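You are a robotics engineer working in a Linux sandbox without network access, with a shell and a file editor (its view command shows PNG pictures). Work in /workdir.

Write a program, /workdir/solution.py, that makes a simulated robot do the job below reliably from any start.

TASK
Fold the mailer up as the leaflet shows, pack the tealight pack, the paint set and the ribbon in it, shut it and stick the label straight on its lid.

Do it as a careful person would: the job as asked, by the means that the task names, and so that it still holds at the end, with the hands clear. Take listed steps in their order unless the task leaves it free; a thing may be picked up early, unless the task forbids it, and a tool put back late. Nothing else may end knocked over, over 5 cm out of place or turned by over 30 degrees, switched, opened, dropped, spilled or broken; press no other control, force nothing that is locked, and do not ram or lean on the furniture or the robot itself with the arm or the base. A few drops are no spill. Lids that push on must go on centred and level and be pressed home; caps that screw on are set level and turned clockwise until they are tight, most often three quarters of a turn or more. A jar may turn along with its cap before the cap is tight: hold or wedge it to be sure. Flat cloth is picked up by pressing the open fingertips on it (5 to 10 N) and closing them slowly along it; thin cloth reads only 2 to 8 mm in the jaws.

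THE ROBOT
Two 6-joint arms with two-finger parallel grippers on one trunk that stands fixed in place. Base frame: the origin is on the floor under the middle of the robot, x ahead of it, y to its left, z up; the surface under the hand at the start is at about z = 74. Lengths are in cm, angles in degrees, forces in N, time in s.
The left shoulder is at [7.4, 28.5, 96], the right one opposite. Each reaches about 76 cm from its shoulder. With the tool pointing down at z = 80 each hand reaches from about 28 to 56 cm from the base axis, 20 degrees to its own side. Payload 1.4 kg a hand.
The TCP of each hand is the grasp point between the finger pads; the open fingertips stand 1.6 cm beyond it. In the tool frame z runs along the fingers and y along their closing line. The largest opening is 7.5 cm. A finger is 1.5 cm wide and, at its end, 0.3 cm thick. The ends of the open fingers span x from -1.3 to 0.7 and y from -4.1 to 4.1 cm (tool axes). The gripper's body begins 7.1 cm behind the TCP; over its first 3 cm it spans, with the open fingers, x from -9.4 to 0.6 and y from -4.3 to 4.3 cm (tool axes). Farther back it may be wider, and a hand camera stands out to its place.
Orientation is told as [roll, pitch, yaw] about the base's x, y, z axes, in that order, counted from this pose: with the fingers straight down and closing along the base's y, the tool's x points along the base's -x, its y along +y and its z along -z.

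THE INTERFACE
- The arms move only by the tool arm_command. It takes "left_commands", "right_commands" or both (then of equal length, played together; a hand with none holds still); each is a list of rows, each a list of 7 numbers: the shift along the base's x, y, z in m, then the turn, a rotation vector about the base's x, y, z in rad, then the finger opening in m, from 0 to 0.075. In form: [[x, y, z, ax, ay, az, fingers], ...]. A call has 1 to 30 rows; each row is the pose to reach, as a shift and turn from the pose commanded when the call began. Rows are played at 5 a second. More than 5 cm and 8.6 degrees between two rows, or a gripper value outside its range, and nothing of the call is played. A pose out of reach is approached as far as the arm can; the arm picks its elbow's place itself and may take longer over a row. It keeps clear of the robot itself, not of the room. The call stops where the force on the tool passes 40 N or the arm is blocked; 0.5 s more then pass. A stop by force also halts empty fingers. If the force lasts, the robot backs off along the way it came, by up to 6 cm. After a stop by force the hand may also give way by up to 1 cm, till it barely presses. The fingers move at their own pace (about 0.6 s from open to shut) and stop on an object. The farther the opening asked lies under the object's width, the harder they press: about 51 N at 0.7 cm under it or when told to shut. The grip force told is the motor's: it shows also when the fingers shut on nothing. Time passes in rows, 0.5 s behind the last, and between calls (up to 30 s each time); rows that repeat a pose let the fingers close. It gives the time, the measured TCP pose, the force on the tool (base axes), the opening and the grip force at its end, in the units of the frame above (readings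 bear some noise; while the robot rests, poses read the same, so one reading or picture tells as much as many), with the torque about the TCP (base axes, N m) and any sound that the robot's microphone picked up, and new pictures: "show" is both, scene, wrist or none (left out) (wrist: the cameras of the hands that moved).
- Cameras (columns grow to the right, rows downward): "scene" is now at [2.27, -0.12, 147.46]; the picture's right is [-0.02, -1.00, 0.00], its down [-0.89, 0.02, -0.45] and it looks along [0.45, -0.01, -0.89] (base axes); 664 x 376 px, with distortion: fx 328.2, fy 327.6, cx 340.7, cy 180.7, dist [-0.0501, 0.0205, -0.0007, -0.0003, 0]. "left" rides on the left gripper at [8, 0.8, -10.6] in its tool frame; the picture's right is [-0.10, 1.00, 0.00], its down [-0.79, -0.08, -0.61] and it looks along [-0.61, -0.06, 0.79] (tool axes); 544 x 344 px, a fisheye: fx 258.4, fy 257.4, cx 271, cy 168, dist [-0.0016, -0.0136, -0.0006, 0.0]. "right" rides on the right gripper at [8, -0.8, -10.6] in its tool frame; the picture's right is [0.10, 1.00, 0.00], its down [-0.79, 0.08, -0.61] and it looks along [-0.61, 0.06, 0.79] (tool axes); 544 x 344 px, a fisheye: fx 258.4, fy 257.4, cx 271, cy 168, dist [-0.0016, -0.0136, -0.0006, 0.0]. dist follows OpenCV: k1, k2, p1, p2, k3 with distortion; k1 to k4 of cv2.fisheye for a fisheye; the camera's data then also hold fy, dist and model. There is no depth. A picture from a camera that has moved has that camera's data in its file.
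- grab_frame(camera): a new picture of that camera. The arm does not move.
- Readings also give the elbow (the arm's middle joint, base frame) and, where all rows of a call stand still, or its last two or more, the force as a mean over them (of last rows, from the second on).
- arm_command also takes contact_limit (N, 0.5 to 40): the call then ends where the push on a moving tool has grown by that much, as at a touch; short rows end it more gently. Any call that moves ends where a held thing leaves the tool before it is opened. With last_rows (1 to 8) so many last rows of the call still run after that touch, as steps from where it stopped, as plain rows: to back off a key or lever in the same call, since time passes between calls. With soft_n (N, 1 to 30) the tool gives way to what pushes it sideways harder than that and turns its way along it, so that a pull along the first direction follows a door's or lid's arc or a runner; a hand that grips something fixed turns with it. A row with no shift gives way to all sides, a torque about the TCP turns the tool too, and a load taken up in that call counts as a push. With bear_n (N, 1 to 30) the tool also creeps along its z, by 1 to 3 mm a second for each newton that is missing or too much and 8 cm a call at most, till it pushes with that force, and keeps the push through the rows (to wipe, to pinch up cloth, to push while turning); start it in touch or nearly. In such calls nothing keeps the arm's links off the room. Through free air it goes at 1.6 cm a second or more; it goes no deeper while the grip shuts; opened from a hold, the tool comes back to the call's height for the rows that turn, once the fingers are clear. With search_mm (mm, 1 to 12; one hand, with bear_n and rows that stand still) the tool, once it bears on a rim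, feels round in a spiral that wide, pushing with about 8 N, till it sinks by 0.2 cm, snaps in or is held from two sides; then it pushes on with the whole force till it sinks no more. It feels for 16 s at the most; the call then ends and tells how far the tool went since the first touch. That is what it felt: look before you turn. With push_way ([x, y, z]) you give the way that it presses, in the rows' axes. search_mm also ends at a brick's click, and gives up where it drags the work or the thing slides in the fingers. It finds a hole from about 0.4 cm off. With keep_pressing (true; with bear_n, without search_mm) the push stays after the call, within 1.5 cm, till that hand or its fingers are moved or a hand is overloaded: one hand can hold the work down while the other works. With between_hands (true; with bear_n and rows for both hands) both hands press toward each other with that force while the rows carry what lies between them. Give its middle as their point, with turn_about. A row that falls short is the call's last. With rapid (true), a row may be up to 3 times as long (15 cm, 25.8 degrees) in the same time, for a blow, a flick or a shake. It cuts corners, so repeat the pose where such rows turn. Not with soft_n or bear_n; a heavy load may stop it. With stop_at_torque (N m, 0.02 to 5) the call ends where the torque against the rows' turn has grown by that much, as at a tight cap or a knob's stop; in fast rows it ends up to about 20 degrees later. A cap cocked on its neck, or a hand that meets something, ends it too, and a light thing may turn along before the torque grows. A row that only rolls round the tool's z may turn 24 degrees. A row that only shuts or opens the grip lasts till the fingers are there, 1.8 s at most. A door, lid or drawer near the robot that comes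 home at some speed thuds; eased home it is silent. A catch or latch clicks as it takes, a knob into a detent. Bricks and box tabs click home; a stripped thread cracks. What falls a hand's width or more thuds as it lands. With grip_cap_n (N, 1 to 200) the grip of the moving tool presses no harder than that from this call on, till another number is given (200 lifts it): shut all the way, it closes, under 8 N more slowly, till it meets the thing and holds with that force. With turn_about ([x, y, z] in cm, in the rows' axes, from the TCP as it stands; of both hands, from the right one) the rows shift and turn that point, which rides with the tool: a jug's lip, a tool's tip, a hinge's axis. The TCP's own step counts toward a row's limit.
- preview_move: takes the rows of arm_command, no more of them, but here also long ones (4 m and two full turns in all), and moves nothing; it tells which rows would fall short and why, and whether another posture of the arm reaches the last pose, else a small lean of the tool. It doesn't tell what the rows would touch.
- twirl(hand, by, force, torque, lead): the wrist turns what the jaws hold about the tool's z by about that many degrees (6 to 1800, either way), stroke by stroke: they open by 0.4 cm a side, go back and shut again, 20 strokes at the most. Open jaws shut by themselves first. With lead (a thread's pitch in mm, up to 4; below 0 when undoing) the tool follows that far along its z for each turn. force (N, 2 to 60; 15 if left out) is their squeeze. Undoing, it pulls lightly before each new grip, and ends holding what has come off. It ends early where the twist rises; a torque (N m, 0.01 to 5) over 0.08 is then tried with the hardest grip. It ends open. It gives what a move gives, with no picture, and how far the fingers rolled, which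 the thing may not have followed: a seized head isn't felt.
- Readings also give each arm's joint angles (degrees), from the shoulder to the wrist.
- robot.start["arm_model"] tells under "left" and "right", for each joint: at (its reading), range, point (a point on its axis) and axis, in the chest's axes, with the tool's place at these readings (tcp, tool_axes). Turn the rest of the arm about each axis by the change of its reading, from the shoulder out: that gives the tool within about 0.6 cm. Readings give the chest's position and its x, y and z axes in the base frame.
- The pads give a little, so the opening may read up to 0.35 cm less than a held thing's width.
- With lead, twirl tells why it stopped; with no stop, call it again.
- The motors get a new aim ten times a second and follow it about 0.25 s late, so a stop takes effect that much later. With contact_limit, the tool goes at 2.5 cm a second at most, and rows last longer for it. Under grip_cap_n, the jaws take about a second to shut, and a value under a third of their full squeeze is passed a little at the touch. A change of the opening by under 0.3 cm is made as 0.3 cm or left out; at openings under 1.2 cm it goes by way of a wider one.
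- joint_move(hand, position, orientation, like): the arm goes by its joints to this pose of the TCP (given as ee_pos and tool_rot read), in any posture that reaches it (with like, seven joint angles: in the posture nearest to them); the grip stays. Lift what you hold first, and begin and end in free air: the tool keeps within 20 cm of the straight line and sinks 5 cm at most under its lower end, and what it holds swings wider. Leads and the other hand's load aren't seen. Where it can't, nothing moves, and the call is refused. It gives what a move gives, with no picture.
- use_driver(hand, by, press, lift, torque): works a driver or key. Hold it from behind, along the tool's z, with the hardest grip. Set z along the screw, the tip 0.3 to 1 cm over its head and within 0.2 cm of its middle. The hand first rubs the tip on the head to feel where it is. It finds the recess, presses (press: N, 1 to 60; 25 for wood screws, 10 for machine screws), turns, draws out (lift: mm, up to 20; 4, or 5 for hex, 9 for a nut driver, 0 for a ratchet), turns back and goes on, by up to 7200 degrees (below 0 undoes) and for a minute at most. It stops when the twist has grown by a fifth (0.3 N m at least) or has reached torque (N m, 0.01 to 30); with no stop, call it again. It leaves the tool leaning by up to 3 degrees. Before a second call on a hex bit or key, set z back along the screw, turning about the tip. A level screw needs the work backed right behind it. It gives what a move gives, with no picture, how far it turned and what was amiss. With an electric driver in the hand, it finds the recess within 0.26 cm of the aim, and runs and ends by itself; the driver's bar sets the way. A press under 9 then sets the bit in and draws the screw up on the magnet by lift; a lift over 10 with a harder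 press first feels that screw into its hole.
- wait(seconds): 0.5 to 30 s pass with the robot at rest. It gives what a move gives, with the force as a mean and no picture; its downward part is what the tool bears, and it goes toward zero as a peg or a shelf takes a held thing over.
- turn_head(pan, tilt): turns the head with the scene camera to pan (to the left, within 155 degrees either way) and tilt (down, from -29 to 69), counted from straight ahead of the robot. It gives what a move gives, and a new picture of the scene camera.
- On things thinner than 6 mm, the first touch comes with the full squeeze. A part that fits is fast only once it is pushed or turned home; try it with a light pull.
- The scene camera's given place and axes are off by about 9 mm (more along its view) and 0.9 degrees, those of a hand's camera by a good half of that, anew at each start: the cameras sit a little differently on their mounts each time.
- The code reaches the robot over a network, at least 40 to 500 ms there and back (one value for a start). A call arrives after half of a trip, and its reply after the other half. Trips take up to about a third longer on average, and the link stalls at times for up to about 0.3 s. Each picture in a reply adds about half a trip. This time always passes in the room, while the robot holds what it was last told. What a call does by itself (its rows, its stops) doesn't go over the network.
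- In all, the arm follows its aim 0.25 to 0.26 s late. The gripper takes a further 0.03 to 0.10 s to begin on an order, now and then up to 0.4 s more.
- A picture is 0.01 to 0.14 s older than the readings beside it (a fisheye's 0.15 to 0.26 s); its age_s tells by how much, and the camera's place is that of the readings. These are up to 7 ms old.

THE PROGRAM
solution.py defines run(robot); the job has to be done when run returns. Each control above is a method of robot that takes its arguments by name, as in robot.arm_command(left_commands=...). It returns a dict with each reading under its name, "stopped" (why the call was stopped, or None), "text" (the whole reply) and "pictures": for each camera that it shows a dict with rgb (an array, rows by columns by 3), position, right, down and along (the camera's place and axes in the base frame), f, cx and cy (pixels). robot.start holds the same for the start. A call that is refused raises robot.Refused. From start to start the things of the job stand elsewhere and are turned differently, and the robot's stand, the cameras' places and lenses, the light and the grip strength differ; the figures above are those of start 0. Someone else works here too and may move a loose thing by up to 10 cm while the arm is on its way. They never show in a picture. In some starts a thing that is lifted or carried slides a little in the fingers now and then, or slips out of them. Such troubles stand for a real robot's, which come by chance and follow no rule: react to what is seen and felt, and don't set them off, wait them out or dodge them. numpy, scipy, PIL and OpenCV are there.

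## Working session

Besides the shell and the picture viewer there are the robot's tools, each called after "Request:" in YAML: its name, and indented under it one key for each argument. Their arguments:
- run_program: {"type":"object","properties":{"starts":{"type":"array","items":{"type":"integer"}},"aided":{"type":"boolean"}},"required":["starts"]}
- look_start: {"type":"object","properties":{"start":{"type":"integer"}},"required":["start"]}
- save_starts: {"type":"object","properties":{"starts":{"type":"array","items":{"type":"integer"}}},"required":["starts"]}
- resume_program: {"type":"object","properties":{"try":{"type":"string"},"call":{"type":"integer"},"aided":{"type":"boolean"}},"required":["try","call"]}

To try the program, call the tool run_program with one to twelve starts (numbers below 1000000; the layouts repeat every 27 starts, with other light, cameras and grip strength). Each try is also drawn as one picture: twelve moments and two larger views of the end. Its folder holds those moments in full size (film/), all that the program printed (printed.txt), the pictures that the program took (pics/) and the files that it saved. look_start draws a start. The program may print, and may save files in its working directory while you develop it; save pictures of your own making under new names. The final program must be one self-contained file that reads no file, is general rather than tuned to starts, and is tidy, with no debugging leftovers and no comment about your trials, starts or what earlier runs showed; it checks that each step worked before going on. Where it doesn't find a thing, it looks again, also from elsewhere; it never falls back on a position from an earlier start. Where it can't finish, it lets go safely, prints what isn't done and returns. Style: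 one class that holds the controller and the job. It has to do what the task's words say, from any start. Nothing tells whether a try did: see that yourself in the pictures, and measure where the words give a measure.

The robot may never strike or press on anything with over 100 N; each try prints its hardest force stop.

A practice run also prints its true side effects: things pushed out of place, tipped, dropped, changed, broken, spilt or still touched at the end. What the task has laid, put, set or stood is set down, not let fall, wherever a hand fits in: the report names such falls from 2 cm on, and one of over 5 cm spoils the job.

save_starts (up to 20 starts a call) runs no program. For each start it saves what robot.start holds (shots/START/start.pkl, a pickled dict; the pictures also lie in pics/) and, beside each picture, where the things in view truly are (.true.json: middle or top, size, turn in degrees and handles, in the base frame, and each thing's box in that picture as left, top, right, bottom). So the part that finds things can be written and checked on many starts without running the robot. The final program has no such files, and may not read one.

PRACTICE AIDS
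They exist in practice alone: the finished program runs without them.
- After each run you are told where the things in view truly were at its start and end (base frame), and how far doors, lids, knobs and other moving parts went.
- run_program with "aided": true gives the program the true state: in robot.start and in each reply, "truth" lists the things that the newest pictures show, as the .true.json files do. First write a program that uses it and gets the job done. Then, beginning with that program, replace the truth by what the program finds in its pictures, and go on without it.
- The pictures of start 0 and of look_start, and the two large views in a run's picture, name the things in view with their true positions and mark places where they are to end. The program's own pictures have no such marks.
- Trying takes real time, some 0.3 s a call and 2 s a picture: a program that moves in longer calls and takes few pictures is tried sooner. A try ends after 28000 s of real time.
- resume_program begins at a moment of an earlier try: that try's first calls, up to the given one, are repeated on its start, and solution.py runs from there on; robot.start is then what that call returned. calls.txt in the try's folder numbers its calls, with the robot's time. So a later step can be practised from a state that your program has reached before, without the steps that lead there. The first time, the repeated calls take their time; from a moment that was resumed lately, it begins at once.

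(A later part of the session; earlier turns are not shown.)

```bash
cd /workdir; ls; wc -l src/*.py hook.py exp.py; cat src/1_head.py src/2_motion.py
```

```text
__pycache__
cal1.py
cal2.py
cal3.py
cal4.py
core.py
cs.py
cs2.py
cs3.py
dev.py
dry.py
dry2.py
ed.py
exp.py
exp_close.py
exp_ear.py
exp_label.py
exp_left.py
exp_lid.py
exp_pack.py
exp_pv.py
exp_roll.py
exp_side.py
exp_tuck.py
fit0.py
ft.py
geo.py
geo2.py
hook.py
job.py
kin.py
lay.py
lg.sh
loc_test.py
mk.sh
mont.py
o.sh
off.py
old
opt.py
out.sh
pics
pvfit.py
runs
shots
sm.sh
sn.py
snaps.py
solution.py
src
st
start0
sweep.py
t1.py
t2.py
t3.py
t4.py
t5.py
t6.py
t7.py
t8.py
t9.py
tips.py
tools.py
view
  149 src/1_head.py
  279 src/2_motion.py
  418 src/3_sight.py
  374 src/4_fold.py
  105 src/5_pack.py
  108 src/6_lid.py
   98 src/7_label.py
   72 src/8_job.py
  104 hook.py
    1 exp.py
 1708 total
"""Folds a roll-end mailer from its flat blank, packs three things in it, shuts it and labels its lid.

Lengths are in cm, angles in degrees and forces in N. The mailer's frame has its origin on the table under the middle
of the base panel, u toward the lid and v to the left. A waypoint is a dict with the fingertips' place (tip), the
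tool's axes (rot), the opening (grip) and the force and torque that the soft arm is to exert there (push).
"""
import re
from contextlib import suppress
from functools import partial
from types import SimpleNamespace

import cv2
import numpy as np
from scipy.ndimage import map_coordinates
from scipy.optimize import least_squares, minimize
from scipy.spatial.transform import Rotation

HANDS = ("left", "right")
SIDE = {"left": 1, "right": -1}
OTHER = {"left": "right", "right": "left"}
UP = np.array([0.0, 0.0, 1.0])
TABLE = 74.0

JOINTS = [0, 1, 3, 4, 5, 6]
DOWN = np.diag([-1.0, 1.0, -1.0])
TIP = np.array([0.0, 0.0, 1.6])
WRIST = np.array([4.4, 0.0, 16.63])
UPPER_ARM, FOREARM = 26.4, np.hypot(6, 24.5)
TIP_CORNERS = np.array([[0.67, 3.95, 1.6], [0.67, -3.95, 1.6]])
FRICTION = np.array([0.17, 0.68, 0.45, 0.3, 0.35, 0.33])
STIFFNESS = np.array([80.0, 80.0, 80.0, 10.0, 10.0, 10.0])

CARD = 0.29
LID_TOP = 6.6
# Panels of the flat blank: parent, the way from the crease to the free edge, corners (the first lies on the crease).
PANELS = {
    "base": (None, None, [(-5.62, -9.82), (5.62, -9.82), (5.62, 9.82), (-5.62, 9.82)]),
    "front": ("base", (-1, 0), [(-5.62, -9.45), (-11.85, -9.45), (-11.85, 9.45), (-5.62, 9.45)]),
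    "back": ("base", (1, 0), [(5.62, -9.45), (11.93, -9.45), (11.93, 9.45), (5.62, 9.45)]),
    "lid": ("back", (1, 0), [(11.93, -8.62), (22.95, -8.62), (22.95, 8.62), (11.93, 8.62)]),
    "tuck": ("lid", (1, 0), [(22.95, -8.2), (27, -8.2), (28.1, -7.6), (28.55, -6.4), (28.55, 6.4), (28.1, 7.6),
                             (27, 8.2), (22.95, 8.2)])}
SIDE_PANELS = {
    "front_ear": ("front", [(-5.9, 9.45), (-5.9, 14.6), (-10.3, 14.6), (-11.6, 12.2), (-11.6, 9.45)]),
    "back_ear": ("back", [(5.9, 9.45), (5.9, 14.6), (10.3, 14.6), (11.7, 12.2), (11.7, 9.45)]),
    "wing": ("lid", [(12.2, 8.62), (13.2, 10.8), (15, 12.7), (17.5, 13.8), (20.5, 13.8), (22.6, 8.62)]),
    "outer": ("base", [(-5.65, 9.82), (-5.65, 16.14), (5.65, 16.14), (5.65, 9.82)]),
    "top": ("{}_outer", [(-5.5, 16.14), (-5.3, 16.83), (5.3, 16.83), (5.5, 16.14)]),
    "inner": ("{}_top", [(-5.3, 16.83), (-5.1, 22.9), (5.1, 22.9), (5.3, 16.83)])}
PANELS.update({f"{hand}_{name}": (parent.format(hand), (0, side), [(u, side * v) for u, v in corners])
               for hand, side in SIDE.items() for name, (parent, corners) in SIDE_PANELS.items()})
RIMS = {name: np.vstack([np.linspace(a, b, int(np.hypot(*np.subtract(b, a)) / 0.6) + 1, endpoint=False)
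                         for a, b in zip(corners, np.roll(corners, -1, 0))])
        for name, (_, _, corners) in PANELS.items()}
FLAT = np.vstack(list(RIMS.values()))
# Points of the table that have to be free for the blank, to fold its right and left side, and to pack and shut it.
ROOM_BLANK = FLAT[FLAT[:, 0] > -4]
ROOM_RIGHT = np.vstack([ROOM_BLANK, [(u, -24) for u in range(3, 22, 3)], [(-3.5, 24)]])
ROOM_LEFT = np.array([(u, 28 if u > 3 else 34.5) for u in range(-3, 21, 3)] + [(u, -11) for u in (-3, 0, 3, 6)])
ROOM_TRAY = np.array([(u, v) for u in (-3, 0, 3, 6) for v in (-11, 11)])

# Each thing's size and the height that it is expected to lie at; for those to pack, their place across the mailer and
# the tool's outward lean there.
SIZES = {"tealight pack": (8.2, 4.2, 2.0), "paint set": (8.8, 3.2, 2.0), "ribbon": (5.2, 5.2, 1.8),
         "label": (6.6, 9.0, 0.0)}
BOARD, FEEDER = 0.9, 7.5
PLACES = {"tealight pack": (5.8, 13), "paint set": (-5.3, -10), "ribbon": (0.1, 0)}


def sin(angle):
    return np.sin(np.radians(angle))


def cos(angle):
    return np.cos(np.radians(angle))


def acos(value):
    return np.degrees(np.arccos(np.clip(value, -1, 1)))


def atan(y, x):
    return np.degrees(np.arctan2(y, x))


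def turn(vector):
    """Rotation matrix of a rotation vector."""
    return cv2.Rodrigues(np.radians(np.asarray(vector, float)))[0]


def turn_of(matrix):
    """Rotation vector of a rotation matrix."""
    return Rotation.from_matrix(matrix).as_rotvec(degrees=True)


def rpy(roll, pitch, yaw):
    return turn([0, 0, yaw]) @ turn([0, pitch, 0]) @ turn([roll, 0, 0]) @ DOWN


def facing(z, x):
    """Tool axes with the fingers along z and the camera toward x."""
    x = x - z * (z @ x)
    x = x / np.linalg.norm(x)
    return np.array([x, np.cross(z, x), z]).T


def lean(hand, yaw, out, back):
    """Tool axes with the camera turned outward by yaw and the wrist leaning out and back toward the robot."""
    return turn([-SIDE[hand] * out, -back, 0]) @ turn([0, 0, -SIDE[hand] * yaw]) @ DOWN


def sideways(hand, out, back):
    """Tool axes of a hand that reaches in from its side, with the jaws closing along u tilted up by back."""
    return turn([0, -back, 0]) @ lean(hand, 90, out, 0)


def label_grip(dip):
    """Tool axes of the left hand that has the label's near left corner between its fingers, dipping forward."""
    return turn([0, dip, 0]) @ turn([0, 0, -35]) @ facing(np.array([1.0, 0, 0]), np.array([0, -1.0, 0]))


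def waypoint(tip, rot, grip=0.0, push=(0, 0, 0), **more):
    return dict(tip=np.asarray(tip, float), rot=rot, grip=grip, push=push, **more)


def beside(goal, shift, **more):
    return {**goal, "tip": goal["tip"] + shift, "push": (0, 0, 0), **more}


def backed(goal, distance, **more):
    return beside(goal, -distance * goal["rot"][:, 2], **more)


def rolled(goal, angle, v):
    """The waypoint of a hand that tips the mailer over the line on the table at v."""
    spin = turn([-np.sign(v) * angle, 0, 0])
    return {**goal, "tip": spin @ (goal["tip"] - [0, v, 0]) + [0, v, 0], "rot": spin @ goal["rot"]}


class Job:
    def __init__(self, robot):
        self.robot = robot
        self.reply = robot.start
        self.arms = {hand: self.make_arm(hand) for hand in HANDS}
        self.scene_error = np.zeros(6)
        self.box = self.place = self.taken_from = self.slip = None
        self.angles, self.filled = {}, {}
        self.clicks = 0

    # ---------------------------------------------------------------- kinematics

    def make_arm(self, hand):
        side = SIDE[hand]
        arm = SimpleNamespace(
            hand=hand, limits=np.array(self.robot.start["arm_model"][hand]["range"])[JOINTS],
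            points=np.array([[6, 0, 91.9], [8, 0, 96], [8, 0, 122.4], [2, 0, 146.9], [2, 0, 154.29], [2, 0, 154.29]])
            + [0, 30 * side, 0], axes=np.array([[0, 0, -side], *[[0, 1, 0]] * 3, [-side, 0, 0], [0, 1, 0]], float),
            error=np.zeros(21), lag=np.array([-FRICTION, FRICTION]), way=np.zeros(6),
            grip=min(self.width(hand), 7.5), push=np.zeros(6), held_box=None, sent=self.read_pose(hand))
        arm.q = self.solve(arm, *arm.sent)[0]
        return arm

    @staticmethod
    def fk(arm, q):
        """TCP, tool axes, joint points and joint axes as the motors read them."""
        rot, shift, points, axes = np.eye(3), np.zeros(3), [], []
        for point, axis, angle in zip(arm.points, arm.axes, q):
            points.append(rot @ point + shift)
            axes.append(rot @ axis)
            rot = rot @ turn(axis * angle)
            shift = points[-1] - rot @ point
        rot = rot @ turn([90 * SIDE[arm.hand], 0, 0])
        return points[-1] + rot @ WRIST, rot, np.array(points), np.array(axes)

    @staticmethod
    def solve(arm, tcp, rot):
        """Joint readings for a pose of the TCP, and the reach that is left."""
        side, wrist = SIDE[arm.hand], tcp - rot @ WRIST - [6, 30 * SIDE[arm.hand], 96]
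        swing = atan(wrist[1], wrist[0])
        rot = turn([0, 0, -swing]) @ rot
        pitch, bend = atan(rot[0, 2], rot[2, 2]) % 360, acos(-side * rot[1, 2])
        out, up = np.hypot(*wrist[:2]) - 2 - 7.39 * sin(pitch), wrist[2] - 7.39 * cos(pitch)
        elbow = max(acos((out ** 2 + up ** 2 - UPPER_ARM ** 2 - FOREARM ** 2) / (2 * UPPER_ARM * FOREARM)), 5)
        shoulder = atan(out, up) - atan(FOREARM * sin(elbow), UPPER_ARM + FOREARM * cos(elbow))
        elbow += atan(6, 24.5)
        x = turn([side * bend, 0, 0]) @ turn([0, -pitch, 0]) @ rot[:, 0]
        return (np.array([-side * swing, shoulder, elbow, pitch - shoulder - elbow, bend, atan(-x[2], x[0])]),
                UPPER_ARM + FOREARM - np.hypot(out, up))

    def true_pose(self, arm, q, error=None):
        """Where the fingertips truly are at these joint readings."""
        error = arm.error if error is None else error
        tcp, rot = self.fk(arm, q + error[:6])[:2]
        mount = turn(error[9:12])
        rot = mount @ rot
        return arm.points[0] + mount @ (tcp - arm.points[0]) + error[6:9] + rot @ (TIP + error[18:21]), rot

    def ik(self, arm, tip, rot):
        """Joint readings that truly put the fingertips at this pose, and about how far it is within reach."""
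        error = arm.error
        mount = turn(error[9:12])
        tcp = arm.points[0] + mount.T @ (tip - rot @ (TIP + error[18:21]) - error[6:9] - arm.points[0])
        q, slack = self.solve(arm, tcp, mount.T @ rot)
        q -= error[:6]
        return q, min(slack, np.minimum(q - arm.limits[:, 0], arm.limits[:, 1] - q).min() / 4)

    def margin(self, hand, *goals):
        return min(self.ik(self.arms[hand], goal["tip"], goal["rot"])[1] for goal in goals)

    def read_pose(self, hand):
        return np.array(self.reply[hand + "_ee_pos"]), rpy(*self.reply[hand + "_tool_rot"])

    def read_joints(self, hand):
        return self.solve(self.arms[hand], *self.read_pose(hand))[0]

    def width(self, hand):
        return self.reply[hand + "_grip_width"]

    def where(self, hand):
        return self.true_pose(self.arms[hand], self.read_joints(hand))[0]

    def aim(self, hand):
        arm = self.arms[hand]
        return waypoint(*self.true_pose(arm, arm.q), arm.grip)

    # ---------------------------------------------------------------- motion

    def command_for(self, arm):
        """The row to command so that the soft joints come to arm.q and push with arm.push."""
        at, rot, points, axes = self.fk(arm, arm.q)
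        torque = np.cross(axes, (at + rot @ TIP - points) / 100) @ arm.push[:3] + axes @ arm.push[3:] / 100
        q = arm.q + arm.lag[0] + (arm.lag[1] - arm.lag[0]) * (arm.way + 1) / 2 + np.degrees(torque / STIFFNESS)
        return *self.fk(arm, np.clip(q, arm.limits[:, 0] + 0.5, arm.limits[:, 1] - 0.5))[:2], arm.grip

    def leg(self, arm, goal, step):
        """The rows that a waypoint needs, and the joint readings along a straight or (if free) a swung way to it."""
        tip, rot = self.true_pose(arm, arm.q)
        shift, spin = goal.get("tip", tip) - tip, turn_of(goal.get("rot", rot) @ rot.T)
        pace, first = goal.get("step", step), arm.q

        def straight(part):
            q, margin = self.ik(arm, tip + part * shift, turn(part * spin) @ rot)
            if margin < -2.5:
                raise RuntimeError(f"the {arm.hand} hand can't reach {np.round(tip + part * shift)}")
            return np.clip(q, arm.limits[:, 0] + 1, arm.limits[:, 1] - 1)

        last = straight(1)
        rows = max(goal.get("rows", 1), np.linalg.norm(shift) / pace, np.linalg.norm(spin) / min(6.0, 4 * pace))
        if goal.get("free"):
            return max(rows, abs(last - first).max() / 7), lambda part: first + part * (last - first)
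        return rows, straight

    def move(self, step=2.5, rest=1, frame=None, **paths):
        """Moves one or both hands through waypoints, in the base frame or in the one that frame gives for a hand."""
        options = {key: paths.pop(key) for key in list(paths) if key not in HANDS}
        paths = {hand: path if isinstance(path, list) else [path] for hand, path in paths.items()}
        rows, before = {hand: [] for hand in paths}, {hand: dict(vars(self.arms[hand])) for hand in paths}
        try:
            for index in range(max(map(len, paths.values()))):
                goals = {hand: path[index] if index < len(path) else {} for hand, path in paths.items()}
                self.add_rows(rows, {hand: self.placed(goal, frame(hand)) if frame else goal
                                     for hand, goal in goals.items()}, step)
        except RuntimeError:
            for hand, state in before.items():
                vars(self.arms[hand]).update(state)
            raise
        self.play({hand: poses + poses[-1:] * rest for hand, poses in rows.items()}, **options)

    def add_rows(self, rows, goals, step):
        legs, count = {}, 1
        for hand, goal in goals.items():
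            arm = self.arms[hand]
            needed, joints = self.leg(arm, goal, step)
            extra = np.r_[goal.get("push", arm.push), 0, 0, 0][:6] - arm.push
            legs[hand] = joints, arm.push, extra, arm.grip, goal.get("grip", arm.grip) - arm.grip
            count = max(count, needed, np.linalg.norm(extra[:3]) / 2.5)
        count = int(np.ceil(count - 0.01))
        for part in np.arange(1, count + 1) / count:
            for hand, (joints, push, extra, grip, wider) in legs.items():
                arm, q = self.arms[hand], joints(part)
                arm.way = np.clip(arm.way + (q - arm.q) / 0.1, -1, 1)
                arm.q, arm.push, arm.grip = q, push + part * extra, grip + part * wider
                rows[hand].append(self.command_for(arm))

    def commands(self, rows, margin=0.0):
        """The first rows as arm_command takes them, or nearer to the robot by a margin."""
        def row(origin, axes, tcp, rot, grip):
            return [*((tcp - origin - [margin, 0, margin / 2]) / 100), *np.radians(turn_of(rot @ axes.T)),
                    np.clip(grip, 0, 7.5) / 100]

        return {hand + "_commands": [row(*self.arms[hand].sent, *pose) for pose in poses[:30]]
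                for hand, poses in rows.items()}

    def within_reach(self, rows):
        """Shifts those of the first rows that would come too near the robot's body or the other arm."""
        for _ in range(10):
            rows = self.in_short_steps(rows)
            text = self.robot.preview_move(**self.commands(rows, 0.6))["text"]
            faults = re.findall(r"(left|right) hand would fall short: row ([\d, ]+)(.*)", text)
            if not faults:
                return rows
            for hand, numbers, reason in faults:
                for index in map(int, numbers.split(",")):
                    tcp, rot, grip = rows[hand][index - 1]
                    way = np.array([2, 0, 1] if "body" in reason else [0, SIDE[hand], 0] if "other arm" in reason
                                   else [40, 20 * SIDE[hand], 90] - tcp)
                    rows[hand][index - 1] = tcp + 0.6 * way / np.linalg.norm(way), rot, grip
        self.halt()
        raise RuntimeError("a move is out of reach")

    def halt(self):
        """Takes the plan back to where the arms have got to."""
        for hand, arm in self.arms.items():
            arm.q, arm.push = self.read_joints(hand), np.zeros(6)

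    def play(self, rows, **options):
        """Sends rows to the robot; goes on after a slight shortfall, and once after a stop that leaves no force."""
        stops = 0
        while len(next(iter(rows.values()))):
            rows = self.within_reach(rows)
            self.reply = self.robot.arm_command(**self.commands(rows), **options)
            text, stop = self.reply["text"], self.reply["stopped"]
            self.clicks += sum(heard.count("click") for heard in re.findall("heard:.*", text))
            short = re.search(r"row (\d+).*short by ([\d.]+) cm and ([\d.]+) degrees", text)
            done = int(short[1]) if short else 30
            for hand, poses in rows.items():
                self.arms[hand].sent = poses[:done][-1][:2]
            if stop or short and (float(short[2]) > 0.6 or float(short[3]) > 8):
                stops += "left the tool" not in (stop or "")
                for hand, arm in self.arms.items():
                    arm.sent = self.read_pose(hand)
                    rows.setdefault(hand, [self.command_for(arm)] * len(poses))
                row = re.search(r"row (\d+)", stop or "")
                if not row or stops > 1 or stops and max(map(self.strain, HANDS)) > 8:
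                    self.halt()
                    raise RuntimeError(f"a move was cut short: {stop or 'out of reach'}")
                done = max(int(row[1]) - 1, 0)
            rows = {hand: poses[done:] for hand, poses in rows.items()}

    def strain(self, hand):
        """How much harder the hand pushes than it is meant to."""
        return np.linalg.norm(self.reply[hand + "_wrist_force"]) - np.linalg.norm(self.arms[hand].push[:3])

    def in_short_steps(self, rows):
        """Puts further rows between those that lie farther apart than a row can go."""
        last, short = {hand: self.arms[hand].sent for hand in rows}, {hand: [] for hand in rows}
        for poses in zip(*rows.values()):
            steps = [(tcp - last[hand][0], turn_of(rot @ last[hand][1].T)) for hand, (tcp, rot, _) in zip(rows, poses)]
            count = 1 + int(max(max(np.linalg.norm(shift) / 4.8, np.linalg.norm(spin) / 8.2) for shift, spin in steps))
            for hand, (shift, spin), pose in zip(rows, steps, poses):
                short[hand] += [(last[hand][0] + shift * part, turn(spin * part) @ last[hand][1], pose[2])
                                for part in np.arange(1, count + 1) / count]
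                last[hand] = pose
        return short

    def settle(self, hand):
        """In free air: learns how far each joint trails and takes out what is left of the miss."""
        arm = self.arms[hand]
        for _ in range(3):
            if np.linalg.norm(self.where(hand) - self.aim(hand)["tip"]) < 0.1:
                return
            for joint, miss in enumerate(arm.q - self.read_joints(hand)):
                if abs(arm.way[joint]) == 1 and abs(miss) < 1.5:
                    arm.lag[int(arm.way[joint] > 0), joint] += miss
                if abs(miss) > 0.06:
                    arm.way[joint] = np.sign(miss)
            self.play({hand: [self.command_for(arm)] * 2})

    def park(self, *hands):
        """Takes hands well aside and opens them, unless one has the label."""
        self.move(step=4, **{hand: waypoint([30, 42 * SIDE[hand], 96], DOWN, 7.5 * (self.slip is None), free=True)
                             for hand in hands})

    # ---------------------------------------------------------------- the mailer's frame

    @staticmethod
    def at(points, box):
        """Base-frame place of points in the frame that stands on the table at box (x, y, yaw)."""
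        return np.asarray(points, float) @ turn([0, 0, box[2]]).T + [box[0], box[1], TABLE]

    def local(self, points):
        return (np.asarray(points, float) - [*self.box[:2], TABLE]) @ turn([0, 0, self.box[2]])

    def placed(self, goal, box):
        spin, goal = turn([0, 0, box[2]]), dict(goal)
        if "tip" in goal:
            goal["tip"], goal["rot"] = self.at(goal["tip"], box), spin @ goal["rot"]
        if "push" in goal:
            goal["push"] = (np.reshape(goal["push"], (-1, 3)) @ spin.T).ravel()
        return goal

    def box_for(self, hand):
        """The mailer's place; a hand that holds it keeps the one that it took hold in or has carried it to."""
        held = self.arms[hand].held_box
        return self.box if held is None else held

    def work(self, hand=None, path=None, **more):
        """Moves through waypoints in the mailer's frame."""
        self.move(frame=self.box_for, **({hand: path} if hand else {}), **more)

    def drive(self, hand, goal, tolerance=0.5, **more):
        """Goes to a waypoint against a crease, and pushes the harder the farther it falls short."""
        self.work(hand, goal, **more)
        arm = self.arms[hand]
        way = arm.push[:3] / np.linalg.norm(arm.push[:3])
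        for _ in range(4):
            miss = (self.aim(hand)["tip"] - self.where(hand)) @ way
            if miss < tolerance:
                return
            self.move(**{hand: dict(push=arm.push[:3] + way * min(1.3 * miss, 2.5))})

    @staticmethod
    def folded(name, points, angles):
        """Mailer-frame place of points of a panel, given as in the flat blank with their height over its middle."""
        points = np.asarray(points, float)
        while name != "base":
            parent, (du, dv), corners = PANELS[name]
            if angles.get(name):
                crease = np.r_[corners[0], 0]
                points = (points - crease) @ turn(np.array([dv, -du, 0]) * angles[name]).T + crease
            name = parent
        return points + [0, 0, CARD / 2]

    def poke(self, name, u, v, angles, rot, gap, force=0.0, grip=0.0, finger=0, **more):
        """The waypoint where the fingertips, or one of them, push the outside of a panel folded to these angles."""
        point, ahead = self.folded(name, [(u, v, -gap), (u, v, 1 - gap)], angles)
        return waypoint(point + finger * rot[:, 1] * grip / 2, rot, grip, force * (ahead - point), **more)
```

```bash
cd /workdir; cat src/4_fold.py
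```

```text
    # ---------------------------------------------------------------- placing the blank, raising the front wall

    def front_hand(self):
        """The hand that can best raise the front wall, and how far that is within its reach."""
        margins = {hand: self.margin(hand, *(self.placed(goal, self.box) for goal in (
            self.straddle(hand, 43), self.pinch(hand, 55, station=4), self.pinch(hand, 120, station=4))))
            for hand in HANDS}
        return max(margins.items(), key=lambda item: item[1])

    def slide_blank(self):
        """Presses the open fingers on the blank and slides it, turned as it is, till its front wall is within reach."""
        x, y, yaw = self.box
        if x > 38.8 and self.front_hand()[1] > 0:
            return
        goal = self.choose_place(ROOM_BLANK, [40, np.clip(y, -9, 9), yaw])
        for _ in range(3):
            if np.linalg.norm((goal - self.box)[:2]) < 1.2:
                return
            touches = {hand: waypoint([1, 0, CARD] - 0.65 * rot[:, 0], rot, 7.5, -5 * UP)
                       for hand in HANDS for rot in [lean(hand, 90, 30, 0)]}
            hand = max(HANDS, key=lambda hand: self.margin(hand, *(self.placed(touches[hand], box)
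                                                                   for box in (self.box, goal))))
            arm, touch = self.arms[hand], touches[hand]
            self.approach(hand, beside(touch, 8 * UP, free=True))
            self.work(hand, [beside(touch, UP), {**touch, "step": 1}])
            arm.held_box = self.box
            for _ in range(6):
                miss = (goal - self.box) * [1, 1, 0]
                if np.linalg.norm(miss) < 0.5:
                    break
                arm.held_box = arm.held_box + miss * min(1.3, 4 / np.linalg.norm(miss))
                self.work(hand, touch, step=1.2, rest=3)
                self.locate()
            arm.held_box = None
            self.work(hand, [touch, beside(touch, UP), beside(touch, 8 * UP)])
            self.stand_by(hand)
            self.locate()
        raise RuntimeError("the blank didn't slide to its place")

    def stand_by(self, *hands):
        """Takes hands aside, out of the scene camera's view of the mailer."""
        self.move(step=4, frame=lambda hand: [np.clip(self.box[0], 38, 42), np.clip(self.box[1], -8, 8), 0],
                  **{hand: waypoint([-3, 28 * SIDE[hand], 17], lean(hand, 45, 25, 15), free=True) for hand in hands})

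    def approach(self, hand, path, *loose):
        """Brings a hand near the mailer, and follows it if it has been moved meanwhile."""
        for _ in range(3):
            self.work(hand, path, step=3.5, rest=2)
            if self.locate(*loose) < 1.5:
                return

    @staticmethod
    def front_axes(hand, angle):
        """The ways up the front wall, into the mailer and along the crease away from that hand."""
        return np.array([[-cos(angle), 0, sin(angle)], [sin(angle), 0, cos(angle)], [0, -SIDE[hand], 0]])

    def straddle(self, hand, angle, press=0, lift=0, span=6.8, **more):
        """One finger stands on the base just behind the front crease, the other at the front wall's edge."""
        up, into, along = self.front_axes(hand, angle)
        rot, heel = facing(along * sin(25) - into * cos(25), -along), [-5.05, 0, CARD] - 4 * along
        tip, force = heel + up * span / 2 - 0.65 * rot[:, 0], [3 if lift else 0, 0, -press]
        return waypoint(tip, rot, push=np.r_[force, np.cross(heel - tip, force) + [0, lift, 0]], **more)

    def pinch(self, hand, angle, press=0, lift=0, height=3.25, station=6, **more):
        """The fingers have the front wall between them, press its crease on the table and bend it with lift."""
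        up, _, along = self.front_axes(hand, angle)
        force = -press * UP
        return waypoint([-5.62, 0, CARD / 2] - station * along + height * up,
                        facing(along * sin(30) - up * cos(30), -along),
                        push=np.r_[force, np.cross(-height * up, force) + [0, lift, 0]], **more)

    def lift_front_edge(self, hand, tilt, squeeze):
        """Nips the flat front wall between its edge and the base and tilts it up; tells whether it came."""
        top = next((angle for angle in (51, 47, 43)
                    if self.margin(hand, self.placed(self.straddle(hand, angle), self.box)) > 0.5), 39)
        flat = self.straddle(hand, tilt, span=7.2, grip=7.4)
        self.approach(hand, beside(flat, 7 * UP, free=True), "front")
        self.work(hand, beside(flat, 1.5 * UP))
        self.settle(hand)
        self.work(hand, [{**flat, "step": 0.7}, self.straddle(hand, tilt, 20, span=7.2, grip=7.4)])
        self.work(hand, [dict(grip=6.9), dict(rows=2), self.straddle(hand, tilt + 1.5, 24, grip=6.9, rows=2)],
                  grip_cap_n=squeeze)
        self.work(hand, dict(grip=0), rest=5)
        self.work(hand, [self.straddle(hand, angle, 24, min(28, 10 + 2 * angle), rows=3)
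                         for angle in np.linspace(3, top, 8)], rest=10)
        lifted = self.width(hand) > 5
        self.work(hand, self.straddle(hand, top, 10, grip=7.5), rest=4, grip_cap_n=200)
        self.work(hand, [self.straddle(hand, top, grip=7.5), beside(self.straddle(hand, 30, grip=7.5), 5 * UP)])
        self.angles["front"] = 25 if lifted else 8
        self.locate("front")
        return self.angles["front"] > 15

    def carry(self, hand, hold):
        """The hand that has the mailer in this hold carries it to its place, and again if it has slid or slipped."""
        arm, goal = self.arms[hand], self.place
        for _ in range(3):
            if (abs(self.place - self.box) < [0.8, 1.2, 3]).all() or self.width(hand) < 0.12:
                break
            lifted = beside(hold, 0.5 * UP, step=1.2)
            self.work(hand, lifted)
            self.box, arm.held_box = self.place, goal
            self.work(hand, lifted, rest=2)
            self.settle(hand)
            self.work(hand, {**hold, "push": -6 * UP}, rest=2)
            self.locate()
            goal = goal + np.clip(self.place - self.box, [-2, -2, -6], [2, 2, 6])
        if self.width(hand) < 0.12:
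            raise RuntimeError("the mailer slipped out of the fingers")

    def bend_front(self, hand):
        """Takes the lifted front wall between the fingers and bends it well over; tells whether it was caught."""
        def pinch(*args, **more):
            return self.pinch(hand, *args, station=4, **more)

        slope = np.clip(self.angles["front"] + 29, 48, 60)
        under = -0.8 * self.front_axes(hand, slope)[1]
        self.work(hand, [pinch(70, height=10, grip=5.4), beside(pinch(slope, height=7.3, grip=5.4), 1.4 * under),
                         beside(pinch(slope, height=3.5, grip=5.4), under, step=1)])
        self.work(hand, pinch(slope, 2, 20, 3.5, rows=5), rest=5)
        pinched = self.width(hand) > 0.12
        if pinched:
            self.work(hand, [pinch(angle, 6, 30, 3.5) for angle in range(65, 121, 5)], rest=3)
            self.work(hand, [pinch(angle, 2) for angle in (110, 100, 90)])
            self.angles["front"] = 90
            self.carry(hand, pinch(90))
            self.work(hand, [pinch(angle, 2) for angle in (78, 70, 62)])
            self.angles["front"] = 62
        self.release_front(hand, 62, 4)
        return pinched

    def hold_front(self):
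        """The left hand takes the front wall, unless it has it, and holds it upright on the table at its place."""
        for _ in range(3):
            if self.arms["left"].held_box is not None:
                break
            self.approach("left", self.pinch("left", max(self.angles["front"], 75), height=13, grip=3, free=True))
            angle = self.angles["front"]
            self.work("left", self.pinch("left", angle, height=7.3, grip=3))
            self.settle("left")
            self.work("left", [self.pinch("left", angle, grip=3, step=1.5), dict(grip=0, rows=2)], rest=3)
            if 0.12 < self.width("left") < 0.7:
                self.arms["left"].held_box, self.angles["front"] = self.box, 90
                self.work("left", [self.pinch("left", each, 6, 18 * (angle < 80)) for each in np.linspace(angle, 90, 3)])
            else:
                self.release_front("left", angle)
        if self.arms["left"].held_box is None:
            raise RuntimeError("the front wall can't be held")
        self.locate()
        self.carry("left", self.pinch("left", 90))
        self.work("left", self.pinch("left", 90, 10, 18))

    def release_front(self, hand="left", angle=90, station=6):
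        self.work(hand, [self.pinch(hand, angle, station=station), dict(grip=3.2)], rest=3)
        self.work(hand, [self.pinch(hand, angle, height=7.5, station=station, grip=3.2),
                         self.pinch(hand, max(angle, 75), height=13, station=station, grip=3.2)])
        self.arms[hand].held_box = None

    def fold_front(self):
        """Bends the front wall so far that it can be held by its faces."""
        self.place = self.choose_place(ROOM_RIGHT, [39.5, np.clip(self.box[1], -1, 5), 0])
        for tilt, squeeze in ((-5, 13), (-6, 16), (-4, 11)):
            self.locate("front")
            self.slide_blank()
            hand = self.front_hand()[0]
            self.stand_by(*HANDS)
            bent = (self.angles["front"] > 15 or self.lift_front_edge(hand, tilt, squeeze)) and self.bend_front(hand)
            if hand == "right" or not bent:
                self.stand_by(hand)
            if bent:
                self.locate("front")
                return
        raise RuntimeError("the front wall's edge can't be lifted")

    # ---------------------------------------------------------------- back wall, ears and side walls

    def under_lid(self, angle, effort=1):
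        """The right fingertips push the lid, and with it the back wall, from behind."""
        radius, yaw, out, back, gap = (np.interp(angle, [23, 45, 65, 90, 120], keys) for keys in (
            [16.2, 12.6, 10.5, 9.8, 8.3], [13, 7, 3, 0, 0], [70, 70, 70, 66, 55], [4, 4, 3, 0, 0],
            [1.6, 1.5, 1.3, 0.9, 0.5]))
        return self.poke("lid", 5.62 + radius, -6, {"back": angle}, turn([0, 0, -yaw]) @ lean("right", 0, out, back),
                         gap, effort * (0.24 * angle + 4.2) / radius)

    def behind_back(self, angle, force):
        out, gap = (np.interp(angle, [90, 120, 150, 165], keys) for keys in ([58, 50, 35, 25], [0.8, 0.5, 0.3, 0.2]))
        return self.poke("back", 10.92, -5, {"back": angle}, lean("right", 0, out, 0), gap, force)

    def fold_back(self):
        """Tips the blank to get under the lid, and bends the back wall so far over that it stays upright."""
        def hold(*args):
            return self.pinch("left", *args)

        self.hold_front()
        self.work("left", hold(80, 0, 8))
        self.locate()
        under = self.under_lid(23, 0)
        self.work(left=[rolled(hold(80, 0, 8), roll, 14.6) for roll in (8, 16, 24)], right=backed(under, 12, free=True))
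        self.work("right", under)
        self.work(left=[rolled(hold(80, 0, 8), 16, 14.6), rolled(hold(82, 0, 10), 8, 14.6), hold(85, 12, 15)],
                  right=[under, under, self.under_lid(23)])
        self.work(left=hold(90, 12, 35), right=[self.under_lid(angle) for angle in (33, 45, 60, 75, 88, 100)])
        self.work(left=[hold(80, 10, 18), hold(65, 8, 5), hold(58, 6, 5), hold(56, 4, 5)],
                  right=[self.under_lid(110), *(self.behind_back(angle, angle / 20) for angle in (120, 130, 140))])
        for angle, force in ((150, 12), (158, 16), (163, 20), (168, 24), (170, 27)):
            self.work("right", self.behind_back(angle, force), rest=3)
            u, _, height = self.local(self.where("right"))
            if atan(height, u - 5.62) > 156.5:
                break
        self.work("right", {}, rest=12)
        self.work(right=[*(self.behind_back(angle, (angle - 80) / 15) for angle in (150, 135, 120, 105)),
                         self.under_lid(85, 0), self.under_lid(65, 0), backed(self.under_lid(65), 10)],
                  left=[hold(56, 4, 5), hold(60, 7, 5), hold(66, 10, 10), hold(75, 10, 14), hold(90, 10, 18)])
        self.angles.update(back=92, lid=-12, left_back_ear=-33, right_back_ear=-33)
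        self.locate("lid", "left_back_ear", "right_back_ear")

    def fold_front_ear(self, hand):
        ear = hand + "_front_ear"

        def push(angle, force=0):
            return self.poke(ear, -8.62, 12.95 * SIDE[hand], {"front": 90, ear: angle}, lean(hand, 90, 25, 0),
                             np.interp(angle, [90, 150], [0.9, 0.5]), force)

        self.steady_for(hand)
        self.approach(hand, backed(push(-25), 9, free=True))
        self.work(hand, [push(-25), *(push(angle, 1 + angle / 70) for angle in [*range(0, 166, 15), 170])], rest=4)
        self.work(hand, [*map(push, (150, 130, 110, 90, 70)), backed(push(70), 9)])
        self.angles[ear] = 90

    def fold_back_ear(self, hand):
        """Swings the ear forward from behind, then takes a new hold to push it round to the inside."""
        ear, side = hand + "_back_ear", SIDE[hand]

        def swing(angle, force=0):
            yaw, out, back, u, gap = (np.interp(angle, [-25, 5, 50, 90], keys) for keys in (
                [0, -10, -15, -15], [55, 52, 52, 56], [0, 0, 3, 8], [6.7, 6.8, 7.4, 8], [1.2, 1.1, 1, 0.9]))
            return self.poke(ear, u, 13.25 * side, {"back": 89, ear: angle}, lean(hand, yaw, out, back), gap, force)

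        def push(angle, force=0):
            out, back, u, wall, gap = (np.interp(angle, [20, 60, 90, 120, 150], keys) for keys in (
                [30, 28, 25, 22, 20], [28, 25, 22, 22, 22], [9, 9, 8.8, 8.4, 7.8], [88, 88, 86, 82, 79],
                [1.5, 1.7, 1.6, 1, 0.5]))
            return self.poke(ear, u, 13.25 * side, {"back": wall, ear: angle}, lean(hand, 100, out, back), gap, force)

        behind = {**swing(-25), "tip": np.array([10.8, 13 * side, 1.5])}
        self.steady_for(hand)
        self.approach(hand, beside(behind, [-3, 8 * side, 12], free=True), "lid")
        self.work(hand, [beside(behind, [0, 3.5 * side, 9]), beside(behind, [0, side, 2.5]), behind,
                         *(swing(angle, 0.5 + angle / 70) for angle in (-20, 5, 25, 45, 65, 85))], rest=2)
        self.work(hand, [swing(60), swing(30), beside(swing(20), [0, 2.5 * side, 8]), backed(push(20), 9), push(20)])
        self.work(hand, [push(angle, 1 + angle / 70) for angle in (40, 60, 75, 90, 105, 120, 135, 150)], rest=8)
        self.work(hand, [*map(push, (130, 110, 90, 70)), backed(push(70), 8)])
        self.angles[ear] = 90
        self.locate("lid")

    def straighten_back(self):
        """Sets the back wall upright by the lid's edge, and bends the right wing back out of the side flap's way."""
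        def fork(lid, yaw, grip, gap, force=0):
            rot = turn([0, 0, yaw]) @ sideways("right", 50, lid)
            return self.poke("lid", 16.5, -7.9, {"back": 90, "lid": lid}, rot, gap, force, grip, 1)

        around, loose = fork(-15, 0, 7.5, 4.5), fork(-12, 0, 5.5, 2.8)
        self.hold_front()
        self.work("right", [beside(around, [0, -10, 2], free=True), around, fork(-8, 15, 3.5, 0.8),
                            fork(-3, 25, 0.9, 0.15, 2)], rest=4)
        self.work("right", [fork(-8, 15, 4, 1.8), loose, beside(loose, [0, -10, 2])])
        self.angles["left_back_ear"] = -33
        self.locate("lid")

    @staticmethod
    def wall_grip(hand, height=2.2, press=0, **more):
        """The fingers reach down on both sides of that hand's finished side wall."""
        return waypoint([-0.3, 9.47 * SIDE[hand], height], lean(hand, 0, 0, 32), push=-press * UP, **more)

    def roll_side(self, hand):
        """Tips the mailer to get under the side flap and rolls it over the ears."""
        side, holder = SIDE[hand], OTHER[hand]

        def roll(outer, inner, out, grip, gap, force, radius=4.3):
            angles = {hand + "_outer": outer, hand + "_top": inner / 2, hand + "_inner": inner / 2}
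            return self.poke(hand + "_inner", -1.3, side * (16.83 + radius), angles, lean(hand, 0, out, 34), gap, force,
                             grip, side, step=1.2)

        if holder == "left":
            tip_up = [rolled(self.pinch(holder, 82, 0, 8), angle, 14.6) for angle in (8, 16)]
            set_down = [rolled(self.pinch(holder, 86, 0, 15), 8, 14.6), self.pinch(holder, 90, 12, 20)]
        else:
            tip_up = [rolled(self.wall_grip(holder, press=3), angle, -9.97) for angle in (7, 14)]
            set_down = [rolled(self.wall_grip(holder, press=5), 7, -9.97), self.wall_grip(holder, press=10)]
        under = roll(20, 12, 50, 0, 1, 0, 4)
        self.work(**{holder: tip_up, hand: [waypoint([-3, 30 * side, 16], under["rot"], free=True), backed(under, 7)]})
        self.work(hand, under)
        self.work(holder, set_down)
        self.angles.update({f"{hand}_outer": 17, f"{hand}_top": 8, f"{hand}_inner": 7})
        self.locate()
        self.work(hand, [roll(*keys) for keys in (
            (45, 25, 45, 0, 0.8, 0.8), (70, 40, 35, 0, 0.6, 1.2), (88, 55, 25, 2, 0.4, 1.6), (90, 80, 20, 6, 0.3, 2),
            (90, 105, 15, 5.8, 0.3, 2), (90, 130, 10, 4.6, 0.3, 1))] + [self.wall_grip(hand, 2.6, 1, grip=3.8)])

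    def press_tabs(self, hand):
        """The fingers keep the rolled wall shut while the palm presses its top, till both tabs click into the base."""
        def palm(height, press=0, **more):
            return waypoint([2.8, 9.47 * SIDE[hand], height], lean(hand, 0, 0, 45), **more,
                            push=[0, 0, -press, 0, -6.5 * press, 0])

        self.clicks = 0
        for _ in range(3):
            self.work(hand, palm(2.4, grip=3.4), rest=2, grip_cap_n=200)
            self.work(hand, palm(2.4), rest=3)
            if not 0.5 < self.width(hand) < 1.3:
                break
            self.work(hand, palm(1.6, 2), rest=4, grip_cap_n=4)
            for press in (14, 20, 26):
                if self.clicks < 2:
                    self.work(hand, palm(1.2, press), rest=3)
            self.work(hand, palm(2))
            if self.clicks >= 2:
                self.work(hand, palm(2.2, grip=2), rest=2, grip_cap_n=200)
                self.work(hand, palm(1.2, 22, grip=2), rest=3)
                self.work(hand, [palm(2.4, grip=3), self.wall_grip(hand, 4, grip=3), self.wall_grip(hand, 9, grip=3)])
                self.angles.update({f"{hand}_{name}": 90 for name in ("outer", "top", "inner")})
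                return
        raise RuntimeError(f"the {hand} wall's tabs didn't click home")

    def fold_side(self, hand):
        self.steady_for(hand)
        self.roll_side(hand)
        self.press_tabs(hand)
        self.locate("lid")

    def hold_tray(self):
        """The right hand takes the finished side wall, unless it has it, and holds the mailer down at its place."""
        for _ in range(3):
            if self.arms["right"].held_box is not None:
                break
            self.approach("right", self.wall_grip("right", 9, grip=3, free=True), "lid")
            self.work("right", self.wall_grip("right", grip=3, step=1.5))
            self.work("right", self.wall_grip("right"), rest=3)
            if 0.5 < self.width("right") < 1.3:
                self.arms["right"].held_box = self.box
            else:
                self.let_go_of_tray()
        if self.arms["right"].held_box is None:
            raise RuntimeError("the side wall can't be held")
        self.locate()
        self.carry("right", self.wall_grip("right"))
        self.work("right", self.wall_grip("right", press=10))

    def steady_for(self, hand):
        """The other hand holds the mailer down while this one folds."""
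        return self.hold_front() if hand == "right" else self.hold_tray()

    def let_go_of_tray(self):
        self.work("right", [self.wall_grip("right"), dict(grip=3)], rest=2)
        self.work("right", self.wall_grip("right", 10, grip=3))
        self.arms["right"].held_box = None

    def change_hands(self):
        if self.arms["left"].held_box is not None:
            self.release_front()
        self.stand_by(*HANDS)
        self.place = self.choose_place(ROOM_LEFT, [39, np.clip(self.box[1], -6, 2), 0])
        self.hold_tray()

    def place_tray(self):
        """Sees to it that the finished mailer stands free where both arms reach it well."""
        if self.arms["right"].held_box is not None:
            self.stand_by("left")
            self.let_go_of_tray()
        self.place = self.choose_place(ROOM_TRAY, [40, np.clip(self.box[1], -6, -1), 0])
        if (abs(self.place - self.box) > [1.5, 2, 5]).any():
            self.hold_tray()
            self.let_go_of_tray()
            self.park("right")
```

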